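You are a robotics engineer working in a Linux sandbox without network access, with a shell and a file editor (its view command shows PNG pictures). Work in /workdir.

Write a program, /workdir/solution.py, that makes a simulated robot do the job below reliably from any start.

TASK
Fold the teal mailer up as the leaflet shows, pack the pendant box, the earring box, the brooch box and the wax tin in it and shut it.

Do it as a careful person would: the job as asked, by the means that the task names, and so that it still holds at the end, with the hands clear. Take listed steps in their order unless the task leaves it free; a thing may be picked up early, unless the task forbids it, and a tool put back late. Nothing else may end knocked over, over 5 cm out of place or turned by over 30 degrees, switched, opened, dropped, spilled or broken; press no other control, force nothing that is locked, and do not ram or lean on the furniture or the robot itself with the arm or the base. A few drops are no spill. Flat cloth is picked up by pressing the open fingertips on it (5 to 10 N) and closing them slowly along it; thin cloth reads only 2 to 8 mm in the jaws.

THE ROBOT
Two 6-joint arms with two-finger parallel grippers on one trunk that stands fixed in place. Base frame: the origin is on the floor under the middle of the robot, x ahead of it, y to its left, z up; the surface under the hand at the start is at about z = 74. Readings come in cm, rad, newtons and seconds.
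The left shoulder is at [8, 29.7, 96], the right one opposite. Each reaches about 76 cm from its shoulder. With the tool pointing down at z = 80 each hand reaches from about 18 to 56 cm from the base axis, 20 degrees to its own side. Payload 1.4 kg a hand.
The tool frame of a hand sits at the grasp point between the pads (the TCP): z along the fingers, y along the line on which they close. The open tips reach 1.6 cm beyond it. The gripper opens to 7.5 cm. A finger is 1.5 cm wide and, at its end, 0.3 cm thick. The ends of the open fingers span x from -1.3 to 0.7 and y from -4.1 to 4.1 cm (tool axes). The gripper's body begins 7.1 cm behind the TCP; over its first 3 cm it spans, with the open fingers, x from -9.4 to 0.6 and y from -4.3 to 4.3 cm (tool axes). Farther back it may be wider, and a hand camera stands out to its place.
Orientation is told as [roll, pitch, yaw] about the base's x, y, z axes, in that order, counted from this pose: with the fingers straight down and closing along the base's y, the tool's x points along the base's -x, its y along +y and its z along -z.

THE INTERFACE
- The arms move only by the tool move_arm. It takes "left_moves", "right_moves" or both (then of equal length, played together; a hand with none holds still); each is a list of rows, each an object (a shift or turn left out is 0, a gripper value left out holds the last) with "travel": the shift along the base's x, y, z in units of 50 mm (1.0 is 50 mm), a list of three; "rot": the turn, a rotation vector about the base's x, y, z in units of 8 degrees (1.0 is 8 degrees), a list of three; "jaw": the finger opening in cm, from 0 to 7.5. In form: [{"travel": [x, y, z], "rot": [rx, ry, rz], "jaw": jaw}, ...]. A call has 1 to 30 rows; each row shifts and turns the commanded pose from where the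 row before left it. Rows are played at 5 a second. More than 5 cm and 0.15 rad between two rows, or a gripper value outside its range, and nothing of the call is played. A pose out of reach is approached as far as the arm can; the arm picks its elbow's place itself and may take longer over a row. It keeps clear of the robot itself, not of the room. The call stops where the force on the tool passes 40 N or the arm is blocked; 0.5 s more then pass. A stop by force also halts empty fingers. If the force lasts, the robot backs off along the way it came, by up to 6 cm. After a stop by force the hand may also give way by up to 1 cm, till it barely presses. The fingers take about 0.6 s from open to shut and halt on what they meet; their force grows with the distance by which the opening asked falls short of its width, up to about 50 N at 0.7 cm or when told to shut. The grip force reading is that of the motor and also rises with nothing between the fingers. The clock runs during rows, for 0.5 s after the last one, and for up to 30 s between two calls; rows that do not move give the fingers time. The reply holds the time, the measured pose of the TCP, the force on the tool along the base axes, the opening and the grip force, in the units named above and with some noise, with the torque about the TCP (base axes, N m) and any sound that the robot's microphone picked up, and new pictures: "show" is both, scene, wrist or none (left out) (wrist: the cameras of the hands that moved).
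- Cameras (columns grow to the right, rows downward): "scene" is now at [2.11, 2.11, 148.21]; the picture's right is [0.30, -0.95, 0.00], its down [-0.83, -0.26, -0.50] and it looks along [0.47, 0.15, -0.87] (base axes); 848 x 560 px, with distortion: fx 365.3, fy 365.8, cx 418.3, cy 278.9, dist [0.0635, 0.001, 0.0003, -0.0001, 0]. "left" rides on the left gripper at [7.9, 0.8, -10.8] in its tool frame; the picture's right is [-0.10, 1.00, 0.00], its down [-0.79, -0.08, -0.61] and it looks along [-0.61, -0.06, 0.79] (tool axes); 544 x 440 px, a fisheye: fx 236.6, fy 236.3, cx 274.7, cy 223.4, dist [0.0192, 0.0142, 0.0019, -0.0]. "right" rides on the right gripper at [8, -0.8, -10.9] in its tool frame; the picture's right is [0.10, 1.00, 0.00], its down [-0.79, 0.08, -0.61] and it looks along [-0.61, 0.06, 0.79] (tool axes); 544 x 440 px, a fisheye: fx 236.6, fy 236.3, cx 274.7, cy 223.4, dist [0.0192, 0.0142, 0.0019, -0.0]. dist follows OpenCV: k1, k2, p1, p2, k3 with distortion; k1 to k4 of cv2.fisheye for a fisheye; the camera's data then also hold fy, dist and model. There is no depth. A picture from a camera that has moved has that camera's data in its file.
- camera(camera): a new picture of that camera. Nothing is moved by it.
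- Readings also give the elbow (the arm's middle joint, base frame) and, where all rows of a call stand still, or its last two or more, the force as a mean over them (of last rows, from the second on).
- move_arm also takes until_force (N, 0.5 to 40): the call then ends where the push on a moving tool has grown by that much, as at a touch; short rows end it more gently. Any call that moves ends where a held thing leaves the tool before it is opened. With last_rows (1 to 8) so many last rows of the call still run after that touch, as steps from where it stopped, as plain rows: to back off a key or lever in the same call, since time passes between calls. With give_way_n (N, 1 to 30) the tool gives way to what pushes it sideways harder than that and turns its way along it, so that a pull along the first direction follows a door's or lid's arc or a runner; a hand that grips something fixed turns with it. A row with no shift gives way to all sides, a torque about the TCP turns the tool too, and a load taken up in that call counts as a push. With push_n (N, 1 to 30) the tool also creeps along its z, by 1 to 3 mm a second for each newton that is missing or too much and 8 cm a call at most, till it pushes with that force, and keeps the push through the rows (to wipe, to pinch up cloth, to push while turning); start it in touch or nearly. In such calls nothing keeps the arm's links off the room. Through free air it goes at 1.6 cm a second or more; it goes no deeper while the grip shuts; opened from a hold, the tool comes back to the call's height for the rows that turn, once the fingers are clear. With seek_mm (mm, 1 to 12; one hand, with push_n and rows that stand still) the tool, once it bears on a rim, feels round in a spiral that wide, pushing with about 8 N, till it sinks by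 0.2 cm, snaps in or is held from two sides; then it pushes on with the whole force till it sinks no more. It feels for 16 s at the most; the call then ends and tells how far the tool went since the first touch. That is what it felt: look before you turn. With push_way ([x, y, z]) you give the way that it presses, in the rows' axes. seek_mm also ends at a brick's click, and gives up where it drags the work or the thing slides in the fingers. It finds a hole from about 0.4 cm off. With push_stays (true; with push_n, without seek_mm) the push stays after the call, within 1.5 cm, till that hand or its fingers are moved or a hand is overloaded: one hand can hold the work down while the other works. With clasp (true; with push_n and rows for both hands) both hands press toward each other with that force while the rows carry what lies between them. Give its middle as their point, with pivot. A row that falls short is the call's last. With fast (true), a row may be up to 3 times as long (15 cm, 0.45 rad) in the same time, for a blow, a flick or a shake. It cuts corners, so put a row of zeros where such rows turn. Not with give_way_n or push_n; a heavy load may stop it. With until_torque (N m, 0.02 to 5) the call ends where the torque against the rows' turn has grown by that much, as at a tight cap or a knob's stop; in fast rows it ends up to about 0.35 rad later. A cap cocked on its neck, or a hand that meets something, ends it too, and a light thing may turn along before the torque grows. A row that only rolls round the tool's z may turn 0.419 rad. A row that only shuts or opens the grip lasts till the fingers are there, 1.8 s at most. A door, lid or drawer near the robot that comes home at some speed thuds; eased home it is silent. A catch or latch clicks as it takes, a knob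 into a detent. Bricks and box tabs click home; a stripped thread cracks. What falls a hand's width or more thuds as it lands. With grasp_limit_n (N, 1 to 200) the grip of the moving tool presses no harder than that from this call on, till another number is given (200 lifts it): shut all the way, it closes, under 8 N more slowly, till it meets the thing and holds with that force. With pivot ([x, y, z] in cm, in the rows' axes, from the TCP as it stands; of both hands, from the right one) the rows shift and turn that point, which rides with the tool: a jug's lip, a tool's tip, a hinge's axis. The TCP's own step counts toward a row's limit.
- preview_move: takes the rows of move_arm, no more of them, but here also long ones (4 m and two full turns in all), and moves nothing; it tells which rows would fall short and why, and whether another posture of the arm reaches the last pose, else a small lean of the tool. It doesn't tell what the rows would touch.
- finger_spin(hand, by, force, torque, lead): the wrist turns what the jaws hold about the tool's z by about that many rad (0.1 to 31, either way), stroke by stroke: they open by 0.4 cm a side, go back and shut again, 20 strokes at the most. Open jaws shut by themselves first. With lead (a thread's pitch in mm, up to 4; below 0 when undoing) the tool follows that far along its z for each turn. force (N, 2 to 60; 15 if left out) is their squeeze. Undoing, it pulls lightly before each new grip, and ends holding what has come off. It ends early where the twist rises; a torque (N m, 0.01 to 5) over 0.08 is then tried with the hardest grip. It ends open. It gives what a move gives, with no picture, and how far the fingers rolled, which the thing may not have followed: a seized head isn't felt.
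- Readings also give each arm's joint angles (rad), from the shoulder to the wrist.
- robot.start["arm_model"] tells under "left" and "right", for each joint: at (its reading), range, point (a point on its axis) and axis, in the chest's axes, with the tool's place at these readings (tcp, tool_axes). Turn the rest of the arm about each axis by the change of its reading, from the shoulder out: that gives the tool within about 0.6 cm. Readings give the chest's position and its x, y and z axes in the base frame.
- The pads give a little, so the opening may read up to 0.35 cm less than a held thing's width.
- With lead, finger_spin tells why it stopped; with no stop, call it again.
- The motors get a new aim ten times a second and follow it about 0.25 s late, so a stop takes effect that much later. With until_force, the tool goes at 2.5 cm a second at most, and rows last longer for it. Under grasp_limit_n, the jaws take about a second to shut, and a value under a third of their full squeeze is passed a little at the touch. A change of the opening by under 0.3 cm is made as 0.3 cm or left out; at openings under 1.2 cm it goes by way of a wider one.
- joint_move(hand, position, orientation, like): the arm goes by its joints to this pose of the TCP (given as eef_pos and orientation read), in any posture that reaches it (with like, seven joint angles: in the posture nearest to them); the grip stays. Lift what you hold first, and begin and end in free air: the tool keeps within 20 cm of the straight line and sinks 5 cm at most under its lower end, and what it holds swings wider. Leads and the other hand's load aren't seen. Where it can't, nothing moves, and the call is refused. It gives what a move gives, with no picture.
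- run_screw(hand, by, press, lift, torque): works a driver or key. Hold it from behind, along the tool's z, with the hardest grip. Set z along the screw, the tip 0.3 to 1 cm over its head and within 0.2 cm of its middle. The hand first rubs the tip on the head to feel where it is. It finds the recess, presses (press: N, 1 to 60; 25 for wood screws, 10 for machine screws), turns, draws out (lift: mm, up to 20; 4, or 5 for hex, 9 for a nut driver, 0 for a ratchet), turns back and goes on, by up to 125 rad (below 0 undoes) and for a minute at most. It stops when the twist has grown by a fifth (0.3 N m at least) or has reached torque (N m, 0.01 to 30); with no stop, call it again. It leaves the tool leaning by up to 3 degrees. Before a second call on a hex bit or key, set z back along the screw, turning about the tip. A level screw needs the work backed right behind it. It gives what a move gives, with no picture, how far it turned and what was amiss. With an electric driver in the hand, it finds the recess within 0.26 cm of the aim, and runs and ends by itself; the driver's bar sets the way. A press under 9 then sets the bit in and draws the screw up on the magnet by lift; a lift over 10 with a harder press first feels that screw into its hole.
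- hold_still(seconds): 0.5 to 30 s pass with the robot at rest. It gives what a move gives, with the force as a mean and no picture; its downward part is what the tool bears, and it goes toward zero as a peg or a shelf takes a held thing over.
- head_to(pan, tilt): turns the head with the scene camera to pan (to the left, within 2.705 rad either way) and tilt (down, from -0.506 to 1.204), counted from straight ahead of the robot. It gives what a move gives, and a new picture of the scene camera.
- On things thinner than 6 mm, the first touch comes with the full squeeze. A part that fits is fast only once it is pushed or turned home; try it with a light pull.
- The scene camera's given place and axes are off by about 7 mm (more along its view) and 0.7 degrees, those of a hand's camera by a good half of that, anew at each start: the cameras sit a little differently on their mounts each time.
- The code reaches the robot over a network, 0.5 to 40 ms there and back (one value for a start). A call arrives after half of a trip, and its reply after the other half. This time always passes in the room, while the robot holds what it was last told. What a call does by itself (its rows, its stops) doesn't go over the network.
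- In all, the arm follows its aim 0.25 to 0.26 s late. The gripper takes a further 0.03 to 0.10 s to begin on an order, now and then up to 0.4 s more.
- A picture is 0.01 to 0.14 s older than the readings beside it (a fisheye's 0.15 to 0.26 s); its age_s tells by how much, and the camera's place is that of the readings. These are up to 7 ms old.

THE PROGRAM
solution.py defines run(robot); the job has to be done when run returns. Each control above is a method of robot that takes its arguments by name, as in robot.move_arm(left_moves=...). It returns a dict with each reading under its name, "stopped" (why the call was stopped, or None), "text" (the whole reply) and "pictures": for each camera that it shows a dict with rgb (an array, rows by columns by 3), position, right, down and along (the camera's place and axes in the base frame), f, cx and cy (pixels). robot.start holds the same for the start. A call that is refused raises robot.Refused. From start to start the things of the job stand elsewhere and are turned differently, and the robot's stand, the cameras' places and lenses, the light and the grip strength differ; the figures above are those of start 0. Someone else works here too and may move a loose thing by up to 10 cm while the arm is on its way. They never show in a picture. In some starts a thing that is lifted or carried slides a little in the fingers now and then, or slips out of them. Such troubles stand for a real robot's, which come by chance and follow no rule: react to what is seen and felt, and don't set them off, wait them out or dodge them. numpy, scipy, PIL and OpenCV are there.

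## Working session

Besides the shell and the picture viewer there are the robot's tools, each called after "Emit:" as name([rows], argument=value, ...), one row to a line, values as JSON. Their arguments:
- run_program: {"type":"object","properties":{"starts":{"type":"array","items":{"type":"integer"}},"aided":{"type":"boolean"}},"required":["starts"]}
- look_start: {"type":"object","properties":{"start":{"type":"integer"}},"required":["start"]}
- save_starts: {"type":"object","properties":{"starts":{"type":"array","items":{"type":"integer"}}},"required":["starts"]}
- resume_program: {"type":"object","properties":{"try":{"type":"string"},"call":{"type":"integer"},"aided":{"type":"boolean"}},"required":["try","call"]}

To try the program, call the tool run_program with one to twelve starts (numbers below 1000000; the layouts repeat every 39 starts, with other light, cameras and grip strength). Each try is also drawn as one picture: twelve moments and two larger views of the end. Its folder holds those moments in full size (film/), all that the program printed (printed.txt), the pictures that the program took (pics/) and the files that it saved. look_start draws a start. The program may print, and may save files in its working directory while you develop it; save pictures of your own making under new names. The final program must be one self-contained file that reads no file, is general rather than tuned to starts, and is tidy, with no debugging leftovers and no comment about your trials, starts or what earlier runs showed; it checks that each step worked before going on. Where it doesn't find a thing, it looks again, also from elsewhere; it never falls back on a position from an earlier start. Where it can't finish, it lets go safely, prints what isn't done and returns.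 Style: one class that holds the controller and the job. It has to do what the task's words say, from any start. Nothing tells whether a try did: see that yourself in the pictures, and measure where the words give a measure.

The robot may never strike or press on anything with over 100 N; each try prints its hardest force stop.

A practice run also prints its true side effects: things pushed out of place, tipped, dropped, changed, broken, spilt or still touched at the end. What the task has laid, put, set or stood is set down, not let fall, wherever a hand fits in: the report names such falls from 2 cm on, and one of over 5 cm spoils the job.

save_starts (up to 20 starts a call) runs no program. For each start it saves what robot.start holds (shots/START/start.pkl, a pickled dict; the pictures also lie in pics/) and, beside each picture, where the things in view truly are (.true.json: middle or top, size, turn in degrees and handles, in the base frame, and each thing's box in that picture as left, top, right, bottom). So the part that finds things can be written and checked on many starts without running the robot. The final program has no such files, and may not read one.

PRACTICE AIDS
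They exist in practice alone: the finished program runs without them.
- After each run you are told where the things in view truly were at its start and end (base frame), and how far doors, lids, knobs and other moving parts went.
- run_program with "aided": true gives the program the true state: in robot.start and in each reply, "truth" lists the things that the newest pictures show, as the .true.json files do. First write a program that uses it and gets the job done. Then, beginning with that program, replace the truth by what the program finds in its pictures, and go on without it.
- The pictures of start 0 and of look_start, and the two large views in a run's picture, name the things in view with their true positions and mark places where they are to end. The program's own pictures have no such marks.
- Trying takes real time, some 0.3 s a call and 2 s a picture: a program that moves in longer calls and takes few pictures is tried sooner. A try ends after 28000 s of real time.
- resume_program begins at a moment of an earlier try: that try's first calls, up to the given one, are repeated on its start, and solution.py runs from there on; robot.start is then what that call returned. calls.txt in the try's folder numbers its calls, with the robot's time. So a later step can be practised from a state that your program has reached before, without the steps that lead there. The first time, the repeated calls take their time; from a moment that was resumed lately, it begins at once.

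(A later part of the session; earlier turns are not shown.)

```bash
cd /workdir/dev; cat p3_cal.py devtail.py e4.py dry.py mk.sh
```

```text
    # ---- the cameras ----

    def eye(self, picture, flaws):
        """Where a picture was truly taken from, given the flaws of its camera and arm."""
        place, axes = picture['told']
        if picture['camera'] == 'scene':
            return place + axes @ flaws[:3], axes @ spin(np.radians(flaws[3:]))
        told_tcp, told_rot = picture['tool']
        tcp, rot = self.true_pose(picture['camera'], picture['joints'], flaws)
        return (tcp + rot @ (told_rot.T @ (place - told_tcp) + flaws[9:12]),
                rot @ spin(np.radians(flaws[12:])) @ told_rot.T @ axes)

    def snap(self, camera='scene'):
        """A new picture, with its viewpoint and with maps of how much each pixel looks like card and like wood."""
        picture = dict(self.robot.camera(camera=camera)['pictures'][camera], camera=camera)
        picture['told'] = (np.array(picture['position']),
                           upright(np.stack([picture['right'], picture['down'], picture['along']], 1)))
        if camera != 'scene':
            picture['joints'] = self.read_joints(camera)
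            picture['tool'] = self.forward(camera, picture['joints'])[:2]
        picture['eye'] = self.eye(picture, self.scene_flaws if camera == 'scene' else self.flaws[camera])
        return self.colour_maps(picture)

    @staticmethod
    def colour_maps(picture):
        sharp = picture['rgb'].astype(np.float32)
        r, g, b = cv2.split(cv2.GaussianBlur(sharp, (0, 0), 0.8))
        total = r + g + b + 25
        picture['teal'], picture['wood'] = ((g + b) / 2 - r) / total, (r - b) / total
        wood = picture['wood'] > 0.1
        ratio = np.median((g + b)[wood] / (r[wood] + 0.1)) if wood.any() else 1.3
        picture['card'] = sharp[..., 1] + sharp[..., 2] - ratio * sharp[..., 0]
        return picture

    @staticmethod
    def find_edges(picture, points, outward, reach, eye=None):
        """Looks for the step from card to table near each point. Gives its pixel, its normal and whether it is there."""
        pixels = project(picture, points, eye)
        normals = project(picture, points + 0.05 * outward, eye) - pixels
        along = project(picture, points + 0.05 * np.cross([0, 0, 1], outward), eye) - pixels
        across = np.stack([along[:, 1], -along[:, 0]], 1) / np.linalg.norm(along, axis=1)[:, None]
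        normals = across * np.sign((across * normals).sum(1))[:, None]
        offsets = np.arange(-reach - 4, reach + 4.01, 0.5)
        ray = pixels[:, None] + normals[:, None] * offsets[None, :, None]
        card, teal, wood = (sample(picture[key], ray) for key in ('card', 'teal', 'wood'))
        k = np.arange(8, len(offsets) - 8)
        level = (card[:, k - 5] + card[:, k - 6] + card[:, k - 7]) / 6
        step = ((teal[:, k - 5] > 0.13) & (teal[:, k - 8] > 0.13) & (teal[:, k + 5] < 0.1) & (wood[:, k + 8] > 0.06)
                & (card[:, k] >= level) & (card[:, k + 1] < level))
        found = np.where(step, offsets[k] + 0.5 * (card[:, k] - level) / np.maximum(card[:, k] - card[:, k + 1], 1e-6), 1e3)
        found = found[np.arange(len(points)), np.abs(found).argmin(1)]
        return pixels + normals * found[:, None], normals, found < 1e2

    def fit_flat(self, picture, place, free_eye=False, reaches=(12, 6, 3, 2)):
        """Fits the flat mailer's outline, by its place or by the viewpoint. Gives the place and the edges seen."""
        flat, outward = EDGE_POINT[EDGE_CUT] + [0, 0, CARD], EDGE_NORMAL[EDGE_CUT]

        def pose(x):
            eye = (picture['eye'][0] + x[:3], spin(x[3:] / 20) @ picture['eye'][1]) if free_eye else picture['eye']
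            return frame(place if free_eye else place + x * [1, 1, 3]), eye

        def misfit(x):
            (rot, origin), eye = pose(x)
            miss = ((project(picture, flat[seen] @ rot.T + origin, eye) - pixels[seen]) * normals[seen]).sum(1)
            return np.r_[miss, (x - guess) * 0.05 * reach]

        guess = np.zeros(6 if free_eye else 3)
        for reach in reaches:
            (rot, origin), eye = pose(guess)
            pixels, normals, seen = self.find_edges(picture, flat @ rot.T + origin, outward @ rot.T, reach, eye)
            fit = least_squares(misfit, guess, loss='cauchy', f_scale=max(0.4, reach / 4), max_nfev=15)
            guess = fit.x
        seen[seen] = np.abs(fit.fun[:-len(guess)]) < 1.2
        return place if free_eye else place + guess * [1, 1, 3], (flat[seen], pixels[seen], normals[seen])

    def find_flat(self, picture):
        """The flat mailer's place, wherever it lies, or None."""
        grid = np.stack(np.meshgrid(np.arange(-15, 110, 0.5), np.arange(-70, 70, 0.5), [TABLE]), -1)[:, :, 0]
        pixels = project(picture, grid)
        view = (sample(picture['teal'], pixels) > 0.13) * 1.0 - (sample(picture['wood'], pixels) > 0.08)
        matches = []
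        for turn in range(-180, 180, 5):
            shape = np.zeros((113, 113), np.uint8)
            for _, _, _, outline in PANELS.values():
                cv2.fillPoly(shape, [np.round(outline @ rz(turn)[:2, :2].T * 2 + 56).astype(np.int32)], 1)
            pattern = 2.0 * shape - cv2.dilate(shape, np.ones((7, 7), np.uint8))
            score = cv2.matchTemplate(view.astype(np.float32), pattern.astype(np.float32), cv2.TM_CCORR)
            _, best, _, (i, j) = cv2.minMaxLoc(score)
            matches.append((best / np.abs(pattern).sum(), *grid[j + 56, i + 56, :2], turn))
        score, *place = max(matches)
        place, edges = self.fit_flat(picture, np.array(place))
        return place if score > 0.5 and len(edges[0]) > 60 else None

    @staticmethod
    def find_fingertips(pictures):
        """The pixel where the shut fingers end: they are the one thing that is dark in every picture."""
        light = cv2.GaussianBlur(np.max([p['rgb'].max(2) for p in pictures], 0).astype(np.float32), (0, 0), 0.6)
        tcp, rot = pictures[0]['tool']
        column, row = project(pictures[0], tcp + rot @ [0.7, 0, 1.6], pictures[0]['told']).astype(int)
        patch = cv2.resize(light[row - 30:row + 40, column - 30:column + 30], None, fx=4, fy=4)
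        rows, columns = np.nonzero(patch < (np.percentile(patch, 3) + np.percentile(patch, 30)) / 2)
        end = rows < rows.min() + 12
        return np.array([column - 30 + (columns[end].mean() + 0.5) / 4 - 0.5, row - 30 + rows.min() / 4 - 0.5])

    def viewpoints(self, hand):
        """Poses in which the hand's camera has the mailer before it, with the hand turned in different ways."""
        rot, origin = frame(self.place)
        middle = origin + rot @ [4, 0, 0]
        poses = []
        for out, ahead, turn, height in ((0, 0, 20, 12), (0, 35, 0, 7), (45, 20, 0, 7), (35, 0, -40, 12),
                                         (40, 0, -90, 8), (10, 30, -80, 8), (-10, 10, -40, 7)):
            options = []
            for x in range(31, 50, 3):
                for y in range(-12, 28, 3):
                    tcp, axes = self.to_base(hand, [x, y, height], lean(out, ahead, turn), place=(0, 0, 0))[:2]
                    camera, along = tcp + axes @ [8, 0, -11], axes @ [-0.45, 0, 0.89]
                    seen = camera + along * (camera[2] - TABLE) / max(-along[2], 0.4)
                    options.append((np.linalg.norm(seen - middle), tcp, axes))
            for _, tcp, axes in sorted(options, key=lambda option: option[0]):
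                if self.inverse(hand, tcp, axes)[1] > 0.12:
                    poses.append((tcp, axes, 0, FREE))
                    break
        return poses

    def calibrate(self):
        """Finds the mailer, and from its outline in all cameras the flaws of the arms and cameras."""
        scene = self.snap()
        self.place = self.find_flat(scene)
        if self.place is None:
            return False
        views, tips = [], {}
        for hand in SIDE:
            pictures = []
            for pose in self.viewpoints(hand):
                self.travel(hand, pose, 7)
                self.wait(0.5)
                pictures.append(self.snap(hand))
            self.park(hand)
            tips[hand] = pictures[0], self.find_fingertips(pictures)
            views += [(p, self.fit_flat(p, self.place, True, (30, 20, 10, 5, 3, 2))[1]) for p in pictures]
        again = self.find_flat(self.snap())
        views = [(p, edges) for p, edges in views if len(edges[0]) > 90]
        if again is None or np.abs(again - self.place).max() > 0.4 or any(
                sum(p['camera'] == hand for p, _ in views) < 4 for hand in SIDE):
            return False
        views.append((scene, self.fit_flat(scene, self.place, True)[1]))
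        self.adjust(views, tips)
        return True

    def adjust(self, views, tips):
        arm_spread = [1.5, 1.5, 1.5, 2, 2, 4, 0.25, 0.25, 0.2, 0.5, 0.4, 0.6, 0.4, 0.4, 0.4]
        spread = np.r_[5, 5, 5, 0.7, 0.7, 1.2, 0.7, 0.7, 0.7, arm_spread, arm_spread]

        def split(x):
            x = x * spread
            return self.place + x[:3], {'scene': x[3:9], 'left': x[9:24], 'right': x[24:]}

        def misfit(x):
            place, flaws = split(x)
            rot, origin = frame(place)
            misses = [x]
            for picture, (points, pixels, normals) in views:
                eye = self.eye(picture, flaws[picture['camera']])
                weight = 2.0 if picture['camera'] == 'scene' else 0.25
                misses.append(weight * ((project(picture, points @ rot.T + origin, eye) - pixels) * normals).sum(1))
            for hand, (picture, pixel) in tips.items():
                tcp, axes = self.true_pose(hand, picture['joints'], flaws[hand])
                misses.append(project(picture, tcp + axes @ [0.6, 0, 1.5], self.eye(picture, flaws[hand])) - pixel)
            return np.concatenate(misses)

        fit = least_squares(misfit, np.zeros(len(spread)), loss='soft_l1', f_scale=2, max_nfev=25)
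        self.place, self.flaws = split(fit.x)
        self.scene_flaws = self.flaws.pop('scene')
        self.fit = fit


import pickle, time, traceback
np.set_printoptions(precision=2, suppress=True, linewidth=200)
SHORT={'front wall':'front','back wall':'back','lid':'lid','tuck flap':'tuck'}
for _h in SIDE:
    for _a,_b in (('front ear',)*2,('back ear',)*2,('outer wall','outer'),('wall top','top'),('inner wall','inner'),('lid wing','wing')): SHORT[f'{_h} {_a}']=f'{_h} {_b}'
class Spy:
    def __init__(s,rb): s.rb=rb; s.start=rb.start; s.Refused=rb.Refused; s.n=0; s.T={}; s.fresh=set(); s.see(rb.start); s.log=[]
    def see(s,r):
        if 'truth' in r:
            s.fresh=set()
            for t in r['truth']:
                k=t['name'].replace('teal mailer ',''); k=SHORT.get(k,k); s.T[k]=t; s.fresh.add(k)
    def __getattr__(s,k):
        f=getattr(s.rb,k)
        def g(**kw):
            r=f(**kw); s.n+=1; s.see(r)
            if k!='preview_move':
                ex=[l[:150] for l in r['text'].split('\n') if l and not l.startswith(('stops so far','t:','left_','right_','chest','head','left joints','right joints'))] if k!='camera' else []
                if ex or r['stopped']: print(f'  [{s.n}]',r['stopped'] or '',*ex)
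            return r
        return g
class Dev(Job):
    KEEP=('arm','flaws','scene_flaws','aim','joints','place','angles')
    def __init__(s,robot,state=None):
        spy=Spy(robot); s.shots=[]
        if state:
            d=pickle.load(open('/workdir/runs/'+state+'.pkl','rb')); spy.n=d.pop('n'); s.push={h:FREE for h in SIDE}; s.__dict__.update(d); s.robot=spy
        else: Job.__init__(s,spy)
    def save(s,name):
        s.wait(0.5)
        d={k:v for k,v in s.__dict__.items() if k not in('robot','shots','fit')}; d['n']=s.robot.n
        d['reading']={k:v for k,v in s.reading.items() if k not in('pictures','truth')}
        pickle.dump(d,open(name+'.pkl','wb')); print('== saved',name,'call',s.robot.n,'t',s.reading['t'])
    def A(s,*names):
        T=s.robot.T; names=names or [k for k in PANELS if k in s.robot.fresh and abs(T[k].get('now',0))>0.6]
        return ' '.join(f"{k.replace('left ','L').replace('right ','R').replace(' ear','E')}={T[k]['now'] if k in s.robot.fresh else '?'}" for k in names if k in T)
    def tplace(s):
        T=s.robot.T; n={k:PANELS[k][1][:2] for k in('front','back','left outer','right outer') if k in s.robot.fresh}
        m=T['teal mailer']
        if len(n)<2: return np.array([*m['centre'][:2],m['yaw']+90])
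        A=np.array(list(n.values())); B=np.array([T[k]['pivot'][:2] for k in n]); a=A-A.mean(0); b=B-B.mean(0)
        yaw=np.degrees(np.arctan2((a[:,0]*b[:,1]-a[:,1]*b[:,0]).sum(),(a*b).sum()))
        return np.r_[B.mean(0)-rz(yaw)[:2,:2]@A.mean(0),yaw]
    def say(s,tag,h=None,finger=TIP):
        o=f'{tag} [{s.robot.n}]'
        if h: o+=f" at {s.where(h,finger)} F {np.round(rz(-s.place[2])@s.reading[h+'_force']*[1,SIDE[h],1])} gap {s.reading[h+'_finger_gap']}"
        print(o,s.A(),'P',s.tplace().round(1) if 'teal mailer' in s.robot.T else '')
    def shot(s,name,cam='scene'):
        p=s.snap(cam); q={k:v for k,v in p.items() if k not in('teal','wood','card')}
        pickle.dump(dict(pic=q,T={k:s.robot.T[k] for k in s.robot.fresh},place=s.place,angles=dict(s.angles),hands={h:s.hand_pose(h) for h in SIDE}),open(f'shot_{name}.pkl','wb')); return p
def run(robot):
    j=Dev(robot,'021_start33/cal'); L,R='left','right'
    j.hold_down(R,3.5,0,lean(45,0,0),20); j.say('hold',R); j.snap()
    f=np.array([0.2,-2,1.6]); first=True
    for tilt,out,push,rows in((10,0,5,1),(10,0,5,8),(10,0,8,2),(17,0,5,2),(10,20,5,2),(25,0,5,2),(10,0,3,2)):
        Rr=ry(-tilt)@lean(out,0,-90); j.place=j.fit_flat(j.snap(),j.place)[0]
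        if first: j.reach(L,[-11.2,5,2],Rr,4,4,f); first=False
        j.stroke(L,[([-11.2,5,2],Rr,4),([-11.2,5,0],Rr),([-11.2,5,0],Rr,4,[0,0,-4])],.8,f); z=j.where(L,f)[2]; F=[push,0,0]
        j.stroke(L,[([-11.2,5,z+.2],Rr),([-10.5,5,z+.15],Rr),([-10.5,5,z+.15],Rr,4,F)],.4,f); j.say(f'T{tilt} o{out} p{push} r{rows} z{z:.2f}',L,f)
        j.stroke(L,[([-10.5,5,z],Rr,4,[push,0,-3])],.5,f); print('   dn',j.where(L,f))
        j.stroke(L,[([-10.1,5,z+2],Rr,4,F)],2.25/rows,f); j.say('   up',L,f)
        j.stroke(L,[([-12,5,z+2.2],Rr)],1,f); print('   rest',j.A('front'))
        j.stroke(L,[([-12,5,3.5],Rr),([-9.7,5,3.5],Rr),([-9.7,5,.2],Rr)],1.5,f); j.wait(3); j.stroke(L,[([-9.7,5,2],Rr)],1.5,f); print('   flat',j.A('front'))
# offline dry run: python dry.py eN.py [x y yaw]
import sys,pickle,numpy as np
sys.path.insert(0,'/workdir/dev')
import geo; from geo import *
import job
class Dev(Job):
    def __init__(s,robot=None,state=None):
        Job.__init__(s,FR); s.n=0; s.jaw={h:0 for h in SIDE}; s.place=np.array([float(a) for a in sys.argv[2:5]] or [42.6,2.5,5.4])
        if state:
            d=pickle.load(open('/workdir/runs/'+state+'.pkl','rb')); d.pop('n'); keep=dict(d); s.__dict__.update(keep)
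            for h in SIDE: s.jaw[h]=s.reading[h+'_finger_gap']
        s.reading=dict(s.reading); s.robot=s; s.T={}; s.last=None; s.start=FR.start
    def head_to(s,**k): return s.reading
    def play(s,paths,**o):
        geo.J.place=s.place; geo.J.flaws=s.flaws; geo.J.arm=s.arm; worst={}; n=max(len(p) for p in paths.values()); s.n+=1; poses=fold(s.angles); cache={}
        for k in range(n):
            for h,p in paths.items():
                q,jaw,s.push[h]=p[min(k,len(p)-1)]; s.joints[h]=q; s.jaw[h]=s.jaw[h] if jaw is None else jaw
                t,R=s.forward(h,q)[:2]
                if np.linalg.norm(t-s.aim[h][0])>4.9 or np.linalg.norm(turn_between(s.aim[h][1],R))>.149: worst['ROW '+h]=(-1,k)
                s.aim[h]=(t,R)
            if k%max(1,n//7) and k!=n-1: continue
            D={}
            for h in SIDE:
                if h in paths or h not in cache: cache[h]=parts(h,(*s.true_pose(h,s.joints[h]),s.jaw[h]))[0]
                D[h]=cache[h]
            def note(key,v,lim):
                if v<lim and v<worst.get(key,(9,))[0]: worst[key]=(v,k)
            t={b:cKDTree(v) for b,v in D['right'].items()}
            c=min((t[b].query(D['left'][a][::3],distance_upper_bound=4)[0].min(),a,b) for a in D['left'] for b in t); note(f'LR {c[1]}/{c[2]}',c[0],2.6)
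            for h in paths:
                q=s.joints[h]; r=s.arm[h]['range']; note(h[0]+' spare*10',10*min((q-r[:,0]).min(),(r[:,1]-q).min()),.6)
                for p in('fA','fB','body','cam','wrist'):
                    X=D[h][p]
                    if p[0]!='f': note(f'{h[0]} {p}/table',X[:,2].min()-TABLE,1.2)
                    note(f'{h[0]} {p}/plate',plate(X),2.5)
                    for nm in PANELS:
                        if any(abs(s.angles.get(x,0))>5 for x in(nm,PANELS[nm][0],'back' if nm in('tuck','left wing','right wing') else nm)) or p[0]!='f':
                            note(f'{h[0]} {p if p[0]!="f" else "fing"}/{nm}',panel_d(X[::2],nm,poses).min(),.4 if p[0]=='f' else 1)
        for h in SIDE:
            t,R=s.forward(h,s.joints[h])[:2]; s.reading[h+'_eef_pos']=t; s.reading[h+'_orientation']=Rotation.from_matrix(R@DOWN).as_euler('xyz'); s.reading[h+'_joint angles']=np.insert(s.joints[h],2,0); s.reading[h+'_finger_gap']=s.jaw[h]
        s.D=D
        if worst:
            import traceback; fr=[f for f in traceback.extract_stack() if f.name not in('play','stroke','travel','<module>','park','reach','hold_down')][-1]
            print(f'  !{fr.name}:{fr.lineno}',' '.join(f'{a} {v[0]:.1f}@{v[1]}/{n};' for a,v in worst.items()))
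        return True
    def wait(s,t): pass
    def snap(s,*a): pass
    shot=snap
    def calibrate(s): return True
    def fit_flat(s,p,place,*a): return place,None
    def look(s,*a,**k): pass
    def save(s,n): pass
    def say(s,*a,**k): pass
    def A(s,*a): return ''
    def draw(s,f='/tmp/m.png'): cv2.imwrite(f,view(s.D,s.angles)[...,::-1])
g=dict(vars(job)); g.update(Dev=Dev,print=lambda *a,**k:None,DRY=True,pickle=pickle)
exec(compile(open(sys.argv[1]).read(),sys.argv[1],'exec'),g); g['run'](None); print('dry ok')
#!/bin/sh
cd /workdir/dev; cat p[0-9]_*.py > job.py; cat job.py devtail.py $1 > ../solution.py; python -c "compile(open('/workdir/solution.py').read(),'s','exec')"
```

```bash
cd /workdir; ls runs; cat dev/e5.py; cat dev/geo.py; ls -la dev runs/023_start33 | head -60
```

```text
003_start0
004_start0
005_start0
006_start0
007_start33
008_start33
009_start33
010_start33
011_start33
012_start33
013_start33
014_start33
015_start33
016_start33
017_start0
017_start33
017_start7
018_start33
019_start33
020_start33
021_start33
022_start33
023_start33
def run(robot):
    j=Dev(robot,'021_start33/cal'); log=[]
    def rec(h,tag): log.append((tag,h,j.joints[h].copy(),j.read_joints(h),j.reading[h+'_force'],j.reading[h+'_wrist_torque'],j.where(h),j.read_pose(h),j.aim[h]))
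    for h in SIDE:
        for R,pt in((lean(0,0,-30),[-9,18,0]),(lean(45),[-9,16,0]),(lean(30,0,-90),[-9,16,0])):
            pt=np.array(pt,float); j.travel(h,j.to_base(h,pt+[0,0,1.2],R,0),4); rec(h,'free')
            for d in([0,0,.8],[0,0,.6],[0,0,.4],[0,0,.3],[0,0,.2],[0,0,.1],[0,0,0],[0,0,-.2],[0,0,-.5],[0,.6,-.8],[.7,.6,-.8],[0,0,-.5],[0,0,-.2],[0,0,0],[0,0,.1],[0,0,.2],[0,0,.3],[0,0,.5],[0,0,1],[.1,0,1],[.2,0,1],[.4,0,1],[0,0,1],[0,.2,1],[0,.4,1],[0,0,1]):
                j.stroke(h,[(pt+d,R)],.5); rec(h,d)
        j.park(h)
    pickle.dump(log,open('log.pkl','wb'))
import pickle,numpy as np,cv2
from job import *
from scipy.spatial import cKDTree, ConvexHull
np.set_printoptions(precision=1,suppress=True,linewidth=200)
class FR:
    start=pickle.load(open('/workdir/shots/33/start.pkl','rb'))
J=Job(FR); J.place=np.array([42.,0,0])
def hull_pts(V,ds=0.45):
    V=np.array(V,float); out=[]
    for a,b,c in V[ConvexHull(V).simplices]:
        n=int(max(np.linalg.norm(b-a),np.linalg.norm(c-a),np.linalg.norm(c-b))/ds)+1
        i,k=np.mgrid[:n+1,:n+1].reshape(2,-1); m=i+k<=n; out.append(a+np.outer(i[m]/n,b-a)+np.outer(k[m]/n,c-a))
    P=np.vstack(out); return P[np.unique(np.round(P/(ds*.7)),axis=0,return_index=True)[1]]
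def box(x,y,z): return [(a,b,c) for a in x for b in y for c in z]
PROF=[(0.7,1.6),(-0.3,1.6),(-1.2,0.6),(-3.5,-2),(-6.2,-4.2),(-9.5,-5.5),(0.7,-5.5)]
th=lambda z:0.25+(1.6-z)*0.25
def slab(p): return hull_pts([(x,y,z) for x,z in p for y in(0,th(z))],.35)
FING=np.vstack([slab([(0.7,1.6),(-.3,1.6),(-3.5,-2),(.7,-2)]),slab([(.7,-2),(-3.5,-2),(-6.2,-4.2),(.7,-4.2)]),slab([(.7,-4.2),(-6.2,-4.2),(-9.5,-5.5),(.7,-5.5)]),hull_pts(box((-9.5,.7),(0,2.0),(-5.5,-7.1)),.6)])
cyl=lambda c,r,z0,z1:[(c+r*cos(a),r*sin(a),z) for a in range(0,360,30) for z in(z0,z1)]
BODY=np.vstack([hull_pts(box((-9.4,.6),(-4.3,4.3),(-7.1,-9.3)),.7),hull_pts(cyl(-4.4,3,-9,-17),.8)])
CAM=np.vstack([hull_pts(box((6.6,9.6),(-1.4,1.4),(-9.6,-12.8)),.7),hull_pts(box((-2,7),(-.5,.5),(-11,-12)),.7)])
def sph(c,r,n=60):
    k=np.arange(n)+.5; ph=np.arccos(1-2*k/n); t=np.pi*(1+5**.5)*k
    return c+r*np.c_[np.cos(t)*np.sin(ph),np.sin(t)*np.sin(ph),np.cos(ph)]
def caps(a,b,r): return np.vstack([sph(a+(b-a)*k,r) for k in np.linspace(0,1,int(np.linalg.norm(b-a)/2)+2)])
def parts(h,pose,q=None):
    tcp,R,jaw=pose[:3]; jaw=jaw or 0; q,sp=J.inverse(h,tcp,R); _,_,P,A=J.forward(h,q)
    W=P[5]+A[5]*((P[4]-P[5])@A[5]); o=(P[4]-W)/np.linalg.norm(P[4]-W)
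    d={'fA':(FING+[0,jaw/2,0])@R.T+tcp,'fB':((FING+[0,jaw/2,0])*[1,-1,1])@R.T+tcp,'body':BODY@R.T+tcp,'cam':(CAM+[0,.8*SIDE[h],0])@R.T+tcp,
       'wrist':np.vstack([caps(W,W+o*5.5,3.2),caps(W+o*4,P[3]+o*1,3.2),caps(P[3]-A[3]*1,P[3]+A[3]*1,3.6)]),'fore':caps(P[2],P[3],3.6),'upper':caps(P[1],P[2],4.8)}
    return d,sp,q
def panel_d(X,name,poses):
    rot,sh=poses[name]; F,O=frame(J.place); L=((X-O)@F-sh)@rot; poly=PANELS[name][3]
    a=poly[None]; b=np.roll(poly,-1,0)[None]; p=L[:,None,:2]
    t=np.clip(((p-a)*(b-a)).sum(2)/((b-a)**2).sum(2),0,1); d=np.linalg.norm(p-a-t[...,None]*(b-a),axis=2).min(1)
    ins=(((a[...,1]>p[...,1])!=(b[...,1]>p[...,1]))&(p[...,0]<a[...,0]+(p[...,1]-a[...,1])*(b[...,0]-a[...,0])/(b[...,1]-a[...,1]+1e-12))).sum(1)%2==1
    return np.hypot(np.where(ins,0,d),L[:,2]-CARD/2)-CARD/2
def plate(X): return np.hypot(np.maximum(X[:,0]-16.5,0),np.maximum(np.abs(X[:,2]-84.2)-2.8,0)).min()
def both(**k):
    o={}
    for n,v in k.items():
        n=n.replace('_',' ')
        if n in PANELS: o[n]=v
        else: o['left '+n]=v; o['right '+n]=v
    return o
def check(L=None,R=None,angles={},lim=1.0,skip=(),tag=''):
    poses=fold(angles); out=[]; D={}
    for h,p in(('left',L),('right',R)):
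        if p is None: continue
        d,sp,q=parts(h,p); D[h]=d; s=f'{h[0].upper()}: spare {sp:.2f}'
        for k in('fA','fB','body','cam','wrist'):
            z=d[k][:,2].min()-TABLE
            if z<lim and k[0]!='f': s+=f' {k}/table {z:.1f}'
            if plate(d[k])<2.5: s+=f' {k}/plate {plate(d[k]):.1f}'
        for n in PANELS:
            if n in skip: continue
            c=min((panel_d(d[k],n,poses).min(),k) for k in('fA','fB','body','cam','wrist'))
            if c[0]<lim: s+=f' {c[1]}/{n} {c[0]:.1f}'
        out.append(s)
    if len(D)==2:
        t={k:cKDTree(v) for k,v in D['right'].items()}
        c=min((t[b].query(D['left'][a][::2])[0].min(),a,b) for a in D['left'] for b in t); out.append('LR %.1f %s/%s'%c)
    print(tag,' | '.join(out)); return D
def view(D,angles,size=430,c=(2,0,7),sc=9):
    F,O=frame(J.place); poses=fold(angles); ims=[]
    for Rv in(np.array([[0,-1,0],[-1,0,0],[0,0,1.]]),np.array([[0,-1,0],[0,0,-1],[-1,0,0.]]),np.array([[-1,0,0],[0,0,-1],[0,1,0.]])):
        im=np.full((size,size,3),255,np.uint8); pr=lambda X:(((X-c)@Rv.T)[:,:2]*sc+size/2).astype(np.int32)
        for h,col in(('left',(200,60,60)),('right',(60,60,200))):
            for k,X in D.get(h,{}).items():
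                for p in pr((X-O)@F): cv2.circle(im,tuple(map(int,p)),0,col if k[0]!='f' or k=='fore' else (0,0,0))
        for n in PANELS:
            rot,sh=poses[n]; cv2.polylines(im,[pr(np.c_[PANELS[n][3],np.full(len(PANELS[n][3]),CARD/2)]@rot.T+sh)],True,(0,150,0),1)
        ims.append(im)
    return np.hstack(ims)
def P(h,pt,R,jaw=0,finger=TIP): return J.to_base(h,np.array(pt,float),R,jaw,finger=finger)
dev:
total 220
drwxr-xr-x 2 agent agent  4096 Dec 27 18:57 .
drwxr-xr-x 7 agent agent  4096 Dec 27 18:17 ..
-rw-r--r-- 1 agent agent  1603 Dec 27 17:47 cam.py
-rw-r--r-- 1 agent agent  3254 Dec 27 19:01 devtail.py
-rw-r--r-- 1 agent agent  3572 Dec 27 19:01 dry.py
-rw-r--r-- 1 agent agent  1473 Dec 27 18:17 e1.py
-rw-r--r-- 1 agent agent  1619 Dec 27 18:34 e2.py
-rw-r--r-- 1 agent agent   739 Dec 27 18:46 e3.py
-rw-r--r-- 1 agent agent  1102 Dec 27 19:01 e4.py
-rw-r--r-- 1 agent agent   803 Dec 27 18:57 e5.py
-rw-r--r-- 1 agent agent  4743 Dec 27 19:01 geo.py
-rw-r--r-- 1 agent agent 27286 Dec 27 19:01 job.py
-rw-r--r-- 1 agent agent  1786 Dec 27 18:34 kin.py
-rw-r--r-- 1 agent agent  3942 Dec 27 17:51 lib0.py
-rw-r--r-- 1 agent agent 90881 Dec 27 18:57 log.pkl
-rwxr-xr-x 1 agent agent   164 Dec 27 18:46 mk.sh
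-rw-r--r-- 1 agent agent  6774 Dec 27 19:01 p1_head.py
-rw-r--r-- 1 agent agent 10570 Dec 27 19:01 p2_arm.py
-rw-r--r-- 1 agent agent  9942 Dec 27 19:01 p3_cal.py
-rw-r--r-- 1 agent agent  1213 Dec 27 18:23 vis0.py
-rw-r--r-- 1 agent agent  3168 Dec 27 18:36 vis1.py

runs/023_start33:
total 1240
drwxr-xr-x  4 agent agent    4096 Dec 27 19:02 .
drwxr-xr-x 25 agent agent    4096 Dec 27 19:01 ..
-rw-r--r--  1 agent agent    2269 Jan  1  1970 calls.txt
drwxr-xr-x  2 agent agent    4096 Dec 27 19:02 film
-rw-r--r--  1 agent agent 1210107 Jan  1  1970 film.png
drwxr-xr-x  2 agent agent    4096 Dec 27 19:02 pics
-rw-r--r--  1 agent agent    1730 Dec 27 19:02 printed.txt
-rw-r--r--  1 agent agent   31642 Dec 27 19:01 solution.py
```

View /workdir/start0/pics/000_scene.png

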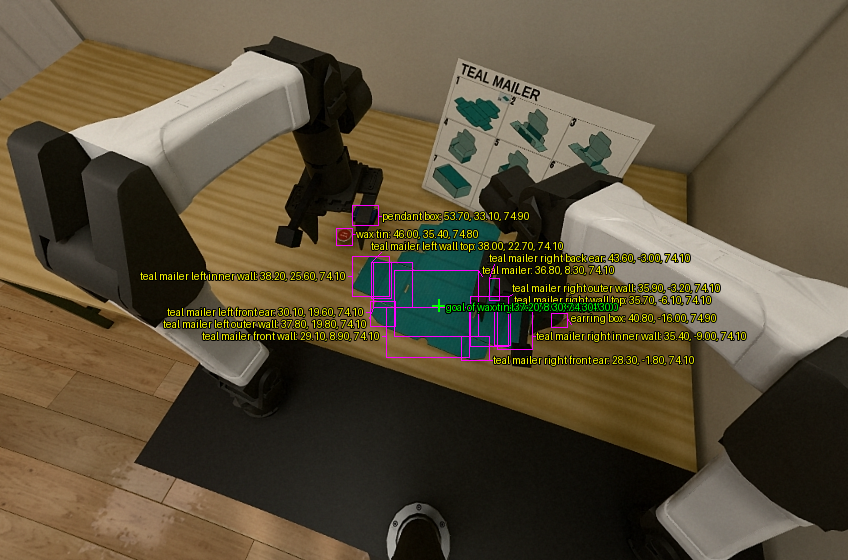

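```bash
cd /workdir/runs; sed -n '/^def run/,$p' 014_start33/solution.py; cat 014_start33/printed.txt | head -70; cat 023_start33/printed.txt
```

```text
def run(robot):
    c=B(robot); c.frame()
    h='right'; u=2.5
    off=np.array([0.2,-3.75,1.6])
    def sh(tag=''):
        print(tag,c.attip(h,off),(c.F.T@c.r['right_force']).round(0),[c.T[n]['now'] for n in('right outer wall','right wall top','right inner wall')],c.T['teal mailer']['centre'],(c.r['stopped'] or '')[:30])
    c.tip('left',[u,4,12],Rx(-15)@ori(0,0,-20),jaw=0)
    c.tip('left',[u,4,1]); c.tip('left',[u,4,-0.6]); c.show('left')
    R=Rx(5)@ori()
    c.tip(h,[u,-21,8],R,jaw=7.5,off=off)
    c.tip(h,[u,-21,1],off=off); c.tip(h,[u,-21,-0.3],off=off,n=3); z0=c.attip(h,off)[2]
    c.tip(h,[u,-21,z0+0.02],off=off)
    c.tip(h,[u,-18.3,z0+0.02],off=off,n=4); sh('push')
    c.tip(h,[u,-18.3,1.5],off=off,n=2); sh('up')
    c.pic('scene')
    R=Rx(40)@ori()
    c.tip(h,[u,-21,1.5],R,off=off); c.tip(h,[u,-21,-0.3],off=off,n=3); sh('down'); z0=c.attip(h,off)[2]
    c.tip(h,[u,-21,z0+0.05],off=off)
    c.tip(h,[u,-18.8,z0+0.05],off=off,n=4); sh('push')
    for a in [10,20,30,45,60]:
        r=9.4
        c.tip(h,[u,-8.85-r*np.cos(np.radians(a)),z0+r*np.sin(np.radians(a))],off=off,step=0.8); sh(a)
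    c.pic('right'); c.pic()
    c.tip(h,[u,-21,4],off=off); sh('away')
    c.upd(robot.hold_still(seconds=10)); sh(); c.pic()
 l cmd [ 2.5  4.  -0.6] at [2.46 3.99 0.25] F [-3.  3. 12.] {} 
push [  2.56 -19.65   0.29] [ 2. -4.  0.] [0.7, 0.2, 0.1] [42.1, 2.7, 74.1] 
up [  2.51 -18.63   1.5 ] [-0. -0.  0.] [0.4, 1.1, 1.2] [42.1, 2.7, 74.1] 
down [  2.55 -20.91   0.3 ] [-2. -0.  6.] [0.4, 1.1, 1.2] [42.1, 2.7, 74.1] 
push [  2.56 -19.53   0.39] [ 3. -5.  4.] [0.7, 1.1, 1.2] [42.1, 2.7, 74.1] 
10 [  2.58 -19.28   1.44] [ 2. -6.  0.] [4.2, 3.9, 3.5] [42.1, 2.7, 74.1] 
20 [  2.53 -18.65   3.04] [-0. -2.  0.] [10.3, 8.1, 7.6] [42.1, 2.7, 74.1] 
30 [  2.53 -17.79   4.52] [ 0. -2. -1.] [17.6, 10.8, 9.6] [42.1, 2.7, 74.1] 
45 [  2.55 -16.09   6.58] [-1. -2. -1.] [33.1, 10.0, 8.9] [42.1, 2.7, 74.1] 
60 [  2.59 -14.04   8.15] [ 3. -2. -1.] [49.8, 8.5, 7.3] [42.1, 2.7, 74.1] 
away [  2.77 -21.16   4.04] [-0. -1. -0.] [20.7, 1.2, 1.2] [42.1, 2.7, 74.1] 
 [  2.72 -21.16   4.  ] [-1.  0.  0.] [20.7, 1.2, 1.2] [42.1, 2.7, 74.1] 
hold [52] at [ 2.82  0.37 -1.04] F [ 2.  2. 28.] gap 0.0  P [42.1  2.7  5.5]
T10 o0 p5 r1 z0.01 [57] at [-8.12  4.58  0.71] F [-2.  1. -0.] gap 4.0  P [42.1  2.7  5.5]
   dn [-8.17  4.47  0.38]
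   up [59] at [-7.51  4.48  2.52] F [ 0. -1. -1.] gap 4.0  P [42.1  2.7  5.5]
   rest front=-0.0
   flat front=-0.0
T10 o0 p5 r8 z-0.02 [66] at [-10.23   5.16   0.26] F [-7. -2.  0.] gap 4.07  P [42.1  2.7  5.5]
   dn [-10.38   5.2    0.03]
   up [68] at [-7.71  4.64  2.43] F [-1.  1.  0.] gap 4.0  P [42.1  2.7  5.5]
   rest front=-0.0
   flat front=-0.0
T10 o0 p8 r2 z-0.01 [75] at [-6.83  4.28  0.92] F [-0.  1. -1.] gap 4.0  P [42.1  2.7  5.1]
   dn [-6.62  4.12  0.58]
   up [77] at [-5.89  4.17  2.86] F [ 0. -1. -1.] gap 4.0  P [42.1  2.7  5.1]
   rest front=-0.0
   flat front=-0.0
T17 o0 p5 r2 z-0.03 [84] at [-9.31  4.95  0.6 ] F [-0.  1.  0.] gap 4.0  P [42.1  2.7  5.1]
   dn [-8.64  4.51  0.54]
   up [86] at [-7.76  4.54  2.63] F [ 1. -1. -1.] gap 4.0  P [42.1  2.7  5.1]
   rest front=-0.0
   flat front=-0.0
T10 o20 p5 r2 z0.07 [93] at [-7.65  4.28  1.2 ] F [-1.  1.  0.] gap 4.0  P [42.1  2.8  5.2]
   dn [-7.86  4.8   0.8 ]
   up [95] at [-7.01  4.43  3.07] F [-0. -0. -2.] gap 4.0  P [42.1  2.8  5.2]
   rest front=-0.0
   flat front=-0.0
T25 o0 p5 r2 z0.03 [102] at [-10.31   5.24   0.29] F [-7. -1. -0.] gap 4.05  P [42.1  2.8  5.2]
   dn [-10.42   5.27   0.13]
   up [104] at [-8.39  4.72  2.79] F [-1. -1. -1.] gap 4.0  P [42.1  2.8  5.2]
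   rest front=0.1
   flat front=-0.0
T10 o0 p3 r2 z-0.00 [111] at [-8.91  4.74  0.57] F [-1.  1. -0.] gap 4.0  P [42.1  2.8  5.1]
   dn [-9.06  4.7   0.27]
   up [113] at [-8.6   4.73  2.22] F [-0.  1. -1.] gap 4.0  P [42.1  2.8  5.1]
   rest front=-0.0
   flat front=-0.0
```

```bash
cd /workdir/dev; python - <<'E'
import pickle,numpy as np
np.set_printoptions(precision=2,suppress=True,linewidth=200)
L=pickle.load(open('log.pkl','rb'))
for r in L[:54]:
    print(r[0],r[1][0],'dq',np.degrees(r[3]-r[2]),'F',np.array(r[4]),'at',r[6])
E
```

```text
free l dq [0. 0. 0. 0. 0. 0.] F [0.1 0.1 0.1] at [-9.  18.   1.2]
[0, 0, 0.8] l dq [0. 0. 0. 0. 0. 0.] F [0.1 0.1 0.1] at [-9.  18.   0.8]
[0, 0, 0.6] l dq [0. 0. 0. 0. 0. 0.] F [0.1 0.1 0.1] at [-9.  18.   0.6]
[0, 0, 0.4] l dq [0. 0. 0. 0. 0. 0.] F [0.1 0.1 0.1] at [-9.  18.   0.4]
[0, 0, 0.3] l dq [0. 0. 0. 0. 0. 0.] F [0.1 0.1 0.1] at [-9.  18.   0.3]
[0, 0, 0.2] l dq [0. 0. 0. 0. 0. 0.] F [0.1 0.1 0.1] at [-9.  18.   0.2]
[0, 0, 0.1] l dq [0. 0. 0. 0. 0. 0.] F [0.1 0.1 0.1] at [-9.  18.   0.1]
[0, 0, 0] l dq [0. 0. 0. 0. 0. 0.] F [0.1 0.1 0.1] at [-9. 18.  0.]
[0, 0, -0.2] l dq [0. 0. 0. 0. 0. 0.] F [0.1 0.1 0.1] at [-9.  18.  -0.2]
[0, 0, -0.5] l dq [0. 0. 0. 0. 0. 0.] F [0.1 0.1 0.1] at [-9.  18.  -0.5]
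[0, 0.6, -0.8] l dq [0. 0. 0. 0. 0. 0.] F [0.1 0.1 0.1] at [-9.  18.6 -0.8]
[0.7, 0.6, -0.8] l dq [0. 0. 0. 0. 0. 0.] F [0.1 0.1 0.1] at [-8.3 18.6 -0.8]
[0, 0, -0.5] l dq [0. 0. 0. 0. 0. 0.] F [0.1 0.1 0.1] at [-9.  18.  -0.5]
[0, 0, -0.2] l dq [0. 0. 0. 0. 0. 0.] F [0.1 0.1 0.1] at [-9.  18.  -0.2]
[0, 0, 0] l dq [0. 0. 0. 0. 0. 0.] F [0.1 0.1 0.1] at [-9. 18. -0.]
[0, 0, 0.1] l dq [0. 0. 0. 0. 0. 0.] F [0.1 0.1 0.1] at [-9.  18.   0.1]
[0, 0, 0.2] l dq [0. 0. 0. 0. 0. 0.] F [0.1 0.1 0.1] at [-9.  18.   0.2]
[0, 0, 0.3] l dq [0. 0. 0. 0. 0. 0.] F [0.1 0.1 0.1] at [-9.  18.   0.3]
[0, 0, 0.5] l dq [0. 0. 0. 0. 0. 0.] F [0.1 0.1 0.1] at [-9.  18.   0.5]
[0, 0, 1] l dq [0. 0. 0. 0. 0. 0.] F [0.1 0.1 0.1] at [-9. 18.  1.]
[0.1, 0, 1] l dq [0. 0. 0. 0. 0. 0.] F [0.1 0.1 0.1] at [-8.9 18.   1. ]
[0.2, 0, 1] l dq [0. 0. 0. 0. 0. 0.] F [0.1 0.1 0.1] at [-8.8 18.   1. ]
[0.4, 0, 1] l dq [0. 0. 0. 0. 0. 0.] F [0.1 0.1 0.1] at [-8.6 18.   1. ]
[0, 0, 1] l dq [0. 0. 0. 0. 0. 0.] F [0.1 0.1 0.1] at [-9. 18.  1.]
[0, 0.2, 1] l dq [0. 0. 0. 0. 0. 0.] F [0.1 0.1 0.1] at [-9.  18.2  1. ]
[0, 0.4, 1] l dq [0. 0. 0. 0. 0. 0.] F [0.1 0.1 0.1] at [-9.  18.4  1. ]
[0, 0, 1] l dq [0. 0. 0. 0. 0. 0.] F [0.1 0.1 0.1] at [-9. 18.  1.]
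free l dq [0. 0. 0. 0. 0. 0.] F [0.1 0.1 0.1] at [-9.  16.   1.2]
[0, 0, 0.8] l dq [0. 0. 0. 0. 0. 0.] F [0.1 0.1 0.1] at [-9.  16.   0.8]
[0, 0, 0.6] l dq [0. 0. 0. 0. 0. 0.] F [0.1 0.1 0.1] at [-9.  16.   0.6]
[0, 0, 0.4] l dq [0. 0. 0. 0. 0. 0.] F [0.1 0.1 0.1] at [-9.  16.   0.4]
[0, 0, 0.3] l dq [0. 0. 0. 0. 0. 0.] F [0.1 0.1 0.1] at [-9.  16.   0.3]
[0, 0, 0.2] l dq [0. 0. 0. 0. 0. 0.] F [0.1 0.1 0.1] at [-9.  16.   0.2]
[0, 0, 0.1] l dq [0. 0. 0. 0. 0. 0.] F [0.1 0.1 0.1] at [-9.  16.   0.1]
[0, 0, 0] l dq [0. 0. 0. 0. 0. 0.] F [0.1 0.1 0.1] at [-9. 16.  0.]
[0, 0, -0.2] l dq [0. 0. 0. 0. 0. 0.] F [0.1 0.1 0.1] at [-9.  16.  -0.2]
[0, 0, -0.5] l dq [0. 0. 0. 0. 0. 0.] F [0.1 0.1 0.1] at [-9.  16.  -0.5]
[0, 0.6, -0.8] l dq [0. 0. 0. 0. 0. 0.] F [0.1 0.1 0.1] at [-9.  16.6 -0.8]
[0.7, 0.6, -0.8] l dq [0. 0. 0. 0. 0. 0.] F [0.1 0.1 0.1] at [-8.3 16.6 -0.8]
[0, 0, -0.5] l dq [0. 0. 0. 0. 0. 0.] F [0.1 0.1 0.1] at [-9.  16.  -0.5]
[0, 0, -0.2] l dq [0. 0. 0. 0. 0. 0.] F [0.1 0.1 0.1] at [-9.  16.  -0.2]
[0, 0, 0] l dq [0. 0. 0. 0. 0. 0.] F [0.1 0.1 0.1] at [-9. 16. -0.]
[0, 0, 0.1] l dq [0. 0. 0. 0. 0. 0.] F [0.1 0.1 0.1] at [-9.  16.   0.1]
[0, 0, 0.2] l dq [0. 0. 0. 0. 0. 0.] F [0.1 0.1 0.1] at [-9.  16.   0.2]
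[0, 0, 0.3] l dq [0. 0. 0. 0. 0. 0.] F [0.1 0.1 0.1] at [-9.  16.   0.3]
[0, 0, 0.5] l dq [0. 0. 0. 0. 0. 0.] F [0.1 0.1 0.1] at [-9.  16.   0.5]
[0, 0, 1] l dq [0. 0. 0. 0. 0. 0.] F [0.1 0.1 0.1] at [-9. 16.  1.]
[0.1, 0, 1] l dq [0. 0. 0. 0. 0. 0.] F [0.1 0.1 0.1] at [-8.9 16.   1. ]
[0.2, 0, 1] l dq [0. 0. 0. 0. 0. 0.] F [0.1 0.1 0.1] at [-8.8 16.   1. ]
[0.4, 0, 1] l dq [0. 0. 0. 0. 0. 0.] F [0.1 0.1 0.1] at [-8.6 16.   1. ]
[0, 0, 1] l dq [0. 0. 0. 0. 0. 0.] F [0.1 0.1 0.1] at [-9. 16.  1.]
[0, 0.2, 1] l dq [0. 0. 0. 0. 0. 0.] F [0.1 0.1 0.1] at [-9.  16.2  1. ]
[0, 0.4, 1] l dq [0. 0. 0. 0. 0. 0.] F [0.1 0.1 0.1] at [-9.  16.4  1. ]
[0, 0, 1] l dq [0. 0. 0. 0. 0. 0.] F [0.1 0.1 0.1] at [-9. 16.  1.]
```

```bash
cd /workdir/dev; ./mk.sh e5.py; python dry.py e5.py; rm -f log.pkl
```

```text
dry ok
```

Emit:
resume_program(try="021_start33", call=50, aided=true)

```text
start 33: the program ran to its end; ended at 214 s after 164 calls; force stops 0; side effects: none; picture: runs/024_start33/film.png
truly, at the start (base frame, cm): teal mailer middle [42.1, 2.7, 74.1], turned -84.0 degrees; pendant box middle [45.8, 27.1, 74.9], turned -30.0 degrees; teal mailer inside top [42.5, 2.7, 74.3], turned -84.0 degrees; earring box middle [59.0, -16.9, 74.9], turned -66.0 degrees; brooch box middle [55.1, -24.2, 74.9], turned 57.0 degrees; wax tin middle [47.3, 19.7, 74.8], turned -55.0 degrees; teal mailer right front ear middle [35.5, -8.7, 74.1], turned to -0.0 degrees (shut 90.0, open 0.0); teal mailer right outer wall middle [43.2, -8.8, 74.1], turned to -0.0 degrees (shut 90.0, open 0.0); teal mailer front wall middle [34.4, 1.9, 74.1], turned to 0.0 degrees (shut 90.0, open 0.0); teal mailer right wall top middle [43.5, -11.7, 74.1], turned to -0.0 degrees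 (shut 90.0, open 0.0); teal mailer right inner wall middle [43.8, -14.6, 74.1], turned to -0.0 degrees (shut 90.0, open 0.0); teal mailer right back ear middle [50.8, -7.2, 74.1], turned to 0.0 degrees (shut 90.0, open 0.0); teal mailer left front ear middle [33.5, 12.6, 74.1], turned to -0.0 degrees (shut 90.0, open 0.0); teal mailer back wall middle [49.9, 3.4, 74.1], turned to -0.0 degrees (shut 90.0, open 0.0); teal mailer left outer wall middle [41.0, 14.1, 74.1], turned to -0.0 degrees (shut 90.0, open 0.0); teal mailer right lid wing middle [58.5, -5.4, 74.1], turned to 0.0 degrees (shut 90.0, open 0.0)
truly, at the end (base frame, cm): teal mailer middle [42.1, 2.7, 74.1], turned -84.0 degrees; pendant box middle [45.8, 27.1, 74.9], turned -30.0 degrees; teal mailer inside top [42.5, 2.7, 74.3], turned -84.0 degrees; earring box middle [59.0, -16.9, 74.9], turned -66.0 degrees; brooch box middle [55.1, -24.2, 74.9], turned 57.0 degrees; wax tin middle [47.3, 19.7, 74.8], turned -55.0 degrees; teal mailer left inner wall middle [40.4, 20.0, 74.1], turned to -0.0 degrees (shut 90.0, open 0.0); teal mailer left wall top middle [40.7, 17.1, 74.1], turned to -0.0 degrees (shut 90.0, open 0.0); teal mailer left front ear middle [33.5, 12.6, 74.1], turned to -0.0 degrees (shut 90.0, open 0.0); teal mailer left outer wall middle [41.0, 14.1, 74.1], turned to -0.0 degrees (shut 90.0, open 0.0); teal mailer right inner wall middle [43.8, -14.6, 74.1], turned to -0.0 degrees (shut 90.0, open 0.0); teal mailer right front ear middle [35.5, -8.7, 74.1], turned to -0.0 degrees (shut 90.0, open 0.0); teal mailer right wall top middle [43.5, -11.7, 74.1], turned to -0.0 degrees (shut 90.0, open 0.0); teal mailer left back ear middle [48.7, 14.1, 74.1], turned to 0.0 degrees (shut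 90.0, open 0.0); teal mailer right outer wall middle [43.2, -8.8, 74.1], turned to -0.0 degrees (shut 90.0, open 0.0); teal mailer front wall middle [34.4, 1.9, 74.1], turned to 0.0 degrees (shut 90.0, open 0.0)
truly, parts that move: teal mailer right front ear turns from 90 (shut) to 0 (open) degrees: -0 at the start, -0 to -0 on the way, -0 at the end; teal mailer right outer wall turns from 90 (shut) to 0 (open) degrees: -0 at the start, -0 to -0 on the way, -0 at the end; teal mailer front wall turns from 90 (shut) to 0 (open) degrees: 0 at the start, 0 to 0 on the way, 0 at the end; teal mailer right wall top turns from 90 (shut) to 0 (open) degrees: -0 at the start, -0 to -0 on the way, -0 at the end; teal mailer right inner wall turns from 90 (shut) to 0 (open) degrees: -0 at the start, -0 to -0 on the way, -0 at the end; teal mailer right back ear turns from 90 (shut) to 0 (open) degrees: 0 at the start, 0 to 0 on the way, 0 at the end; teal mailer left front ear turns from 90 (shut) to 0 (open) degrees: -0 at the start, -0 to -0 on the way, -0 at the end; teal mailer back wall turns from 90 (shut) to 0 (open) degrees: -0 at the start, -0 to -0 on the way, -0 at the end
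```

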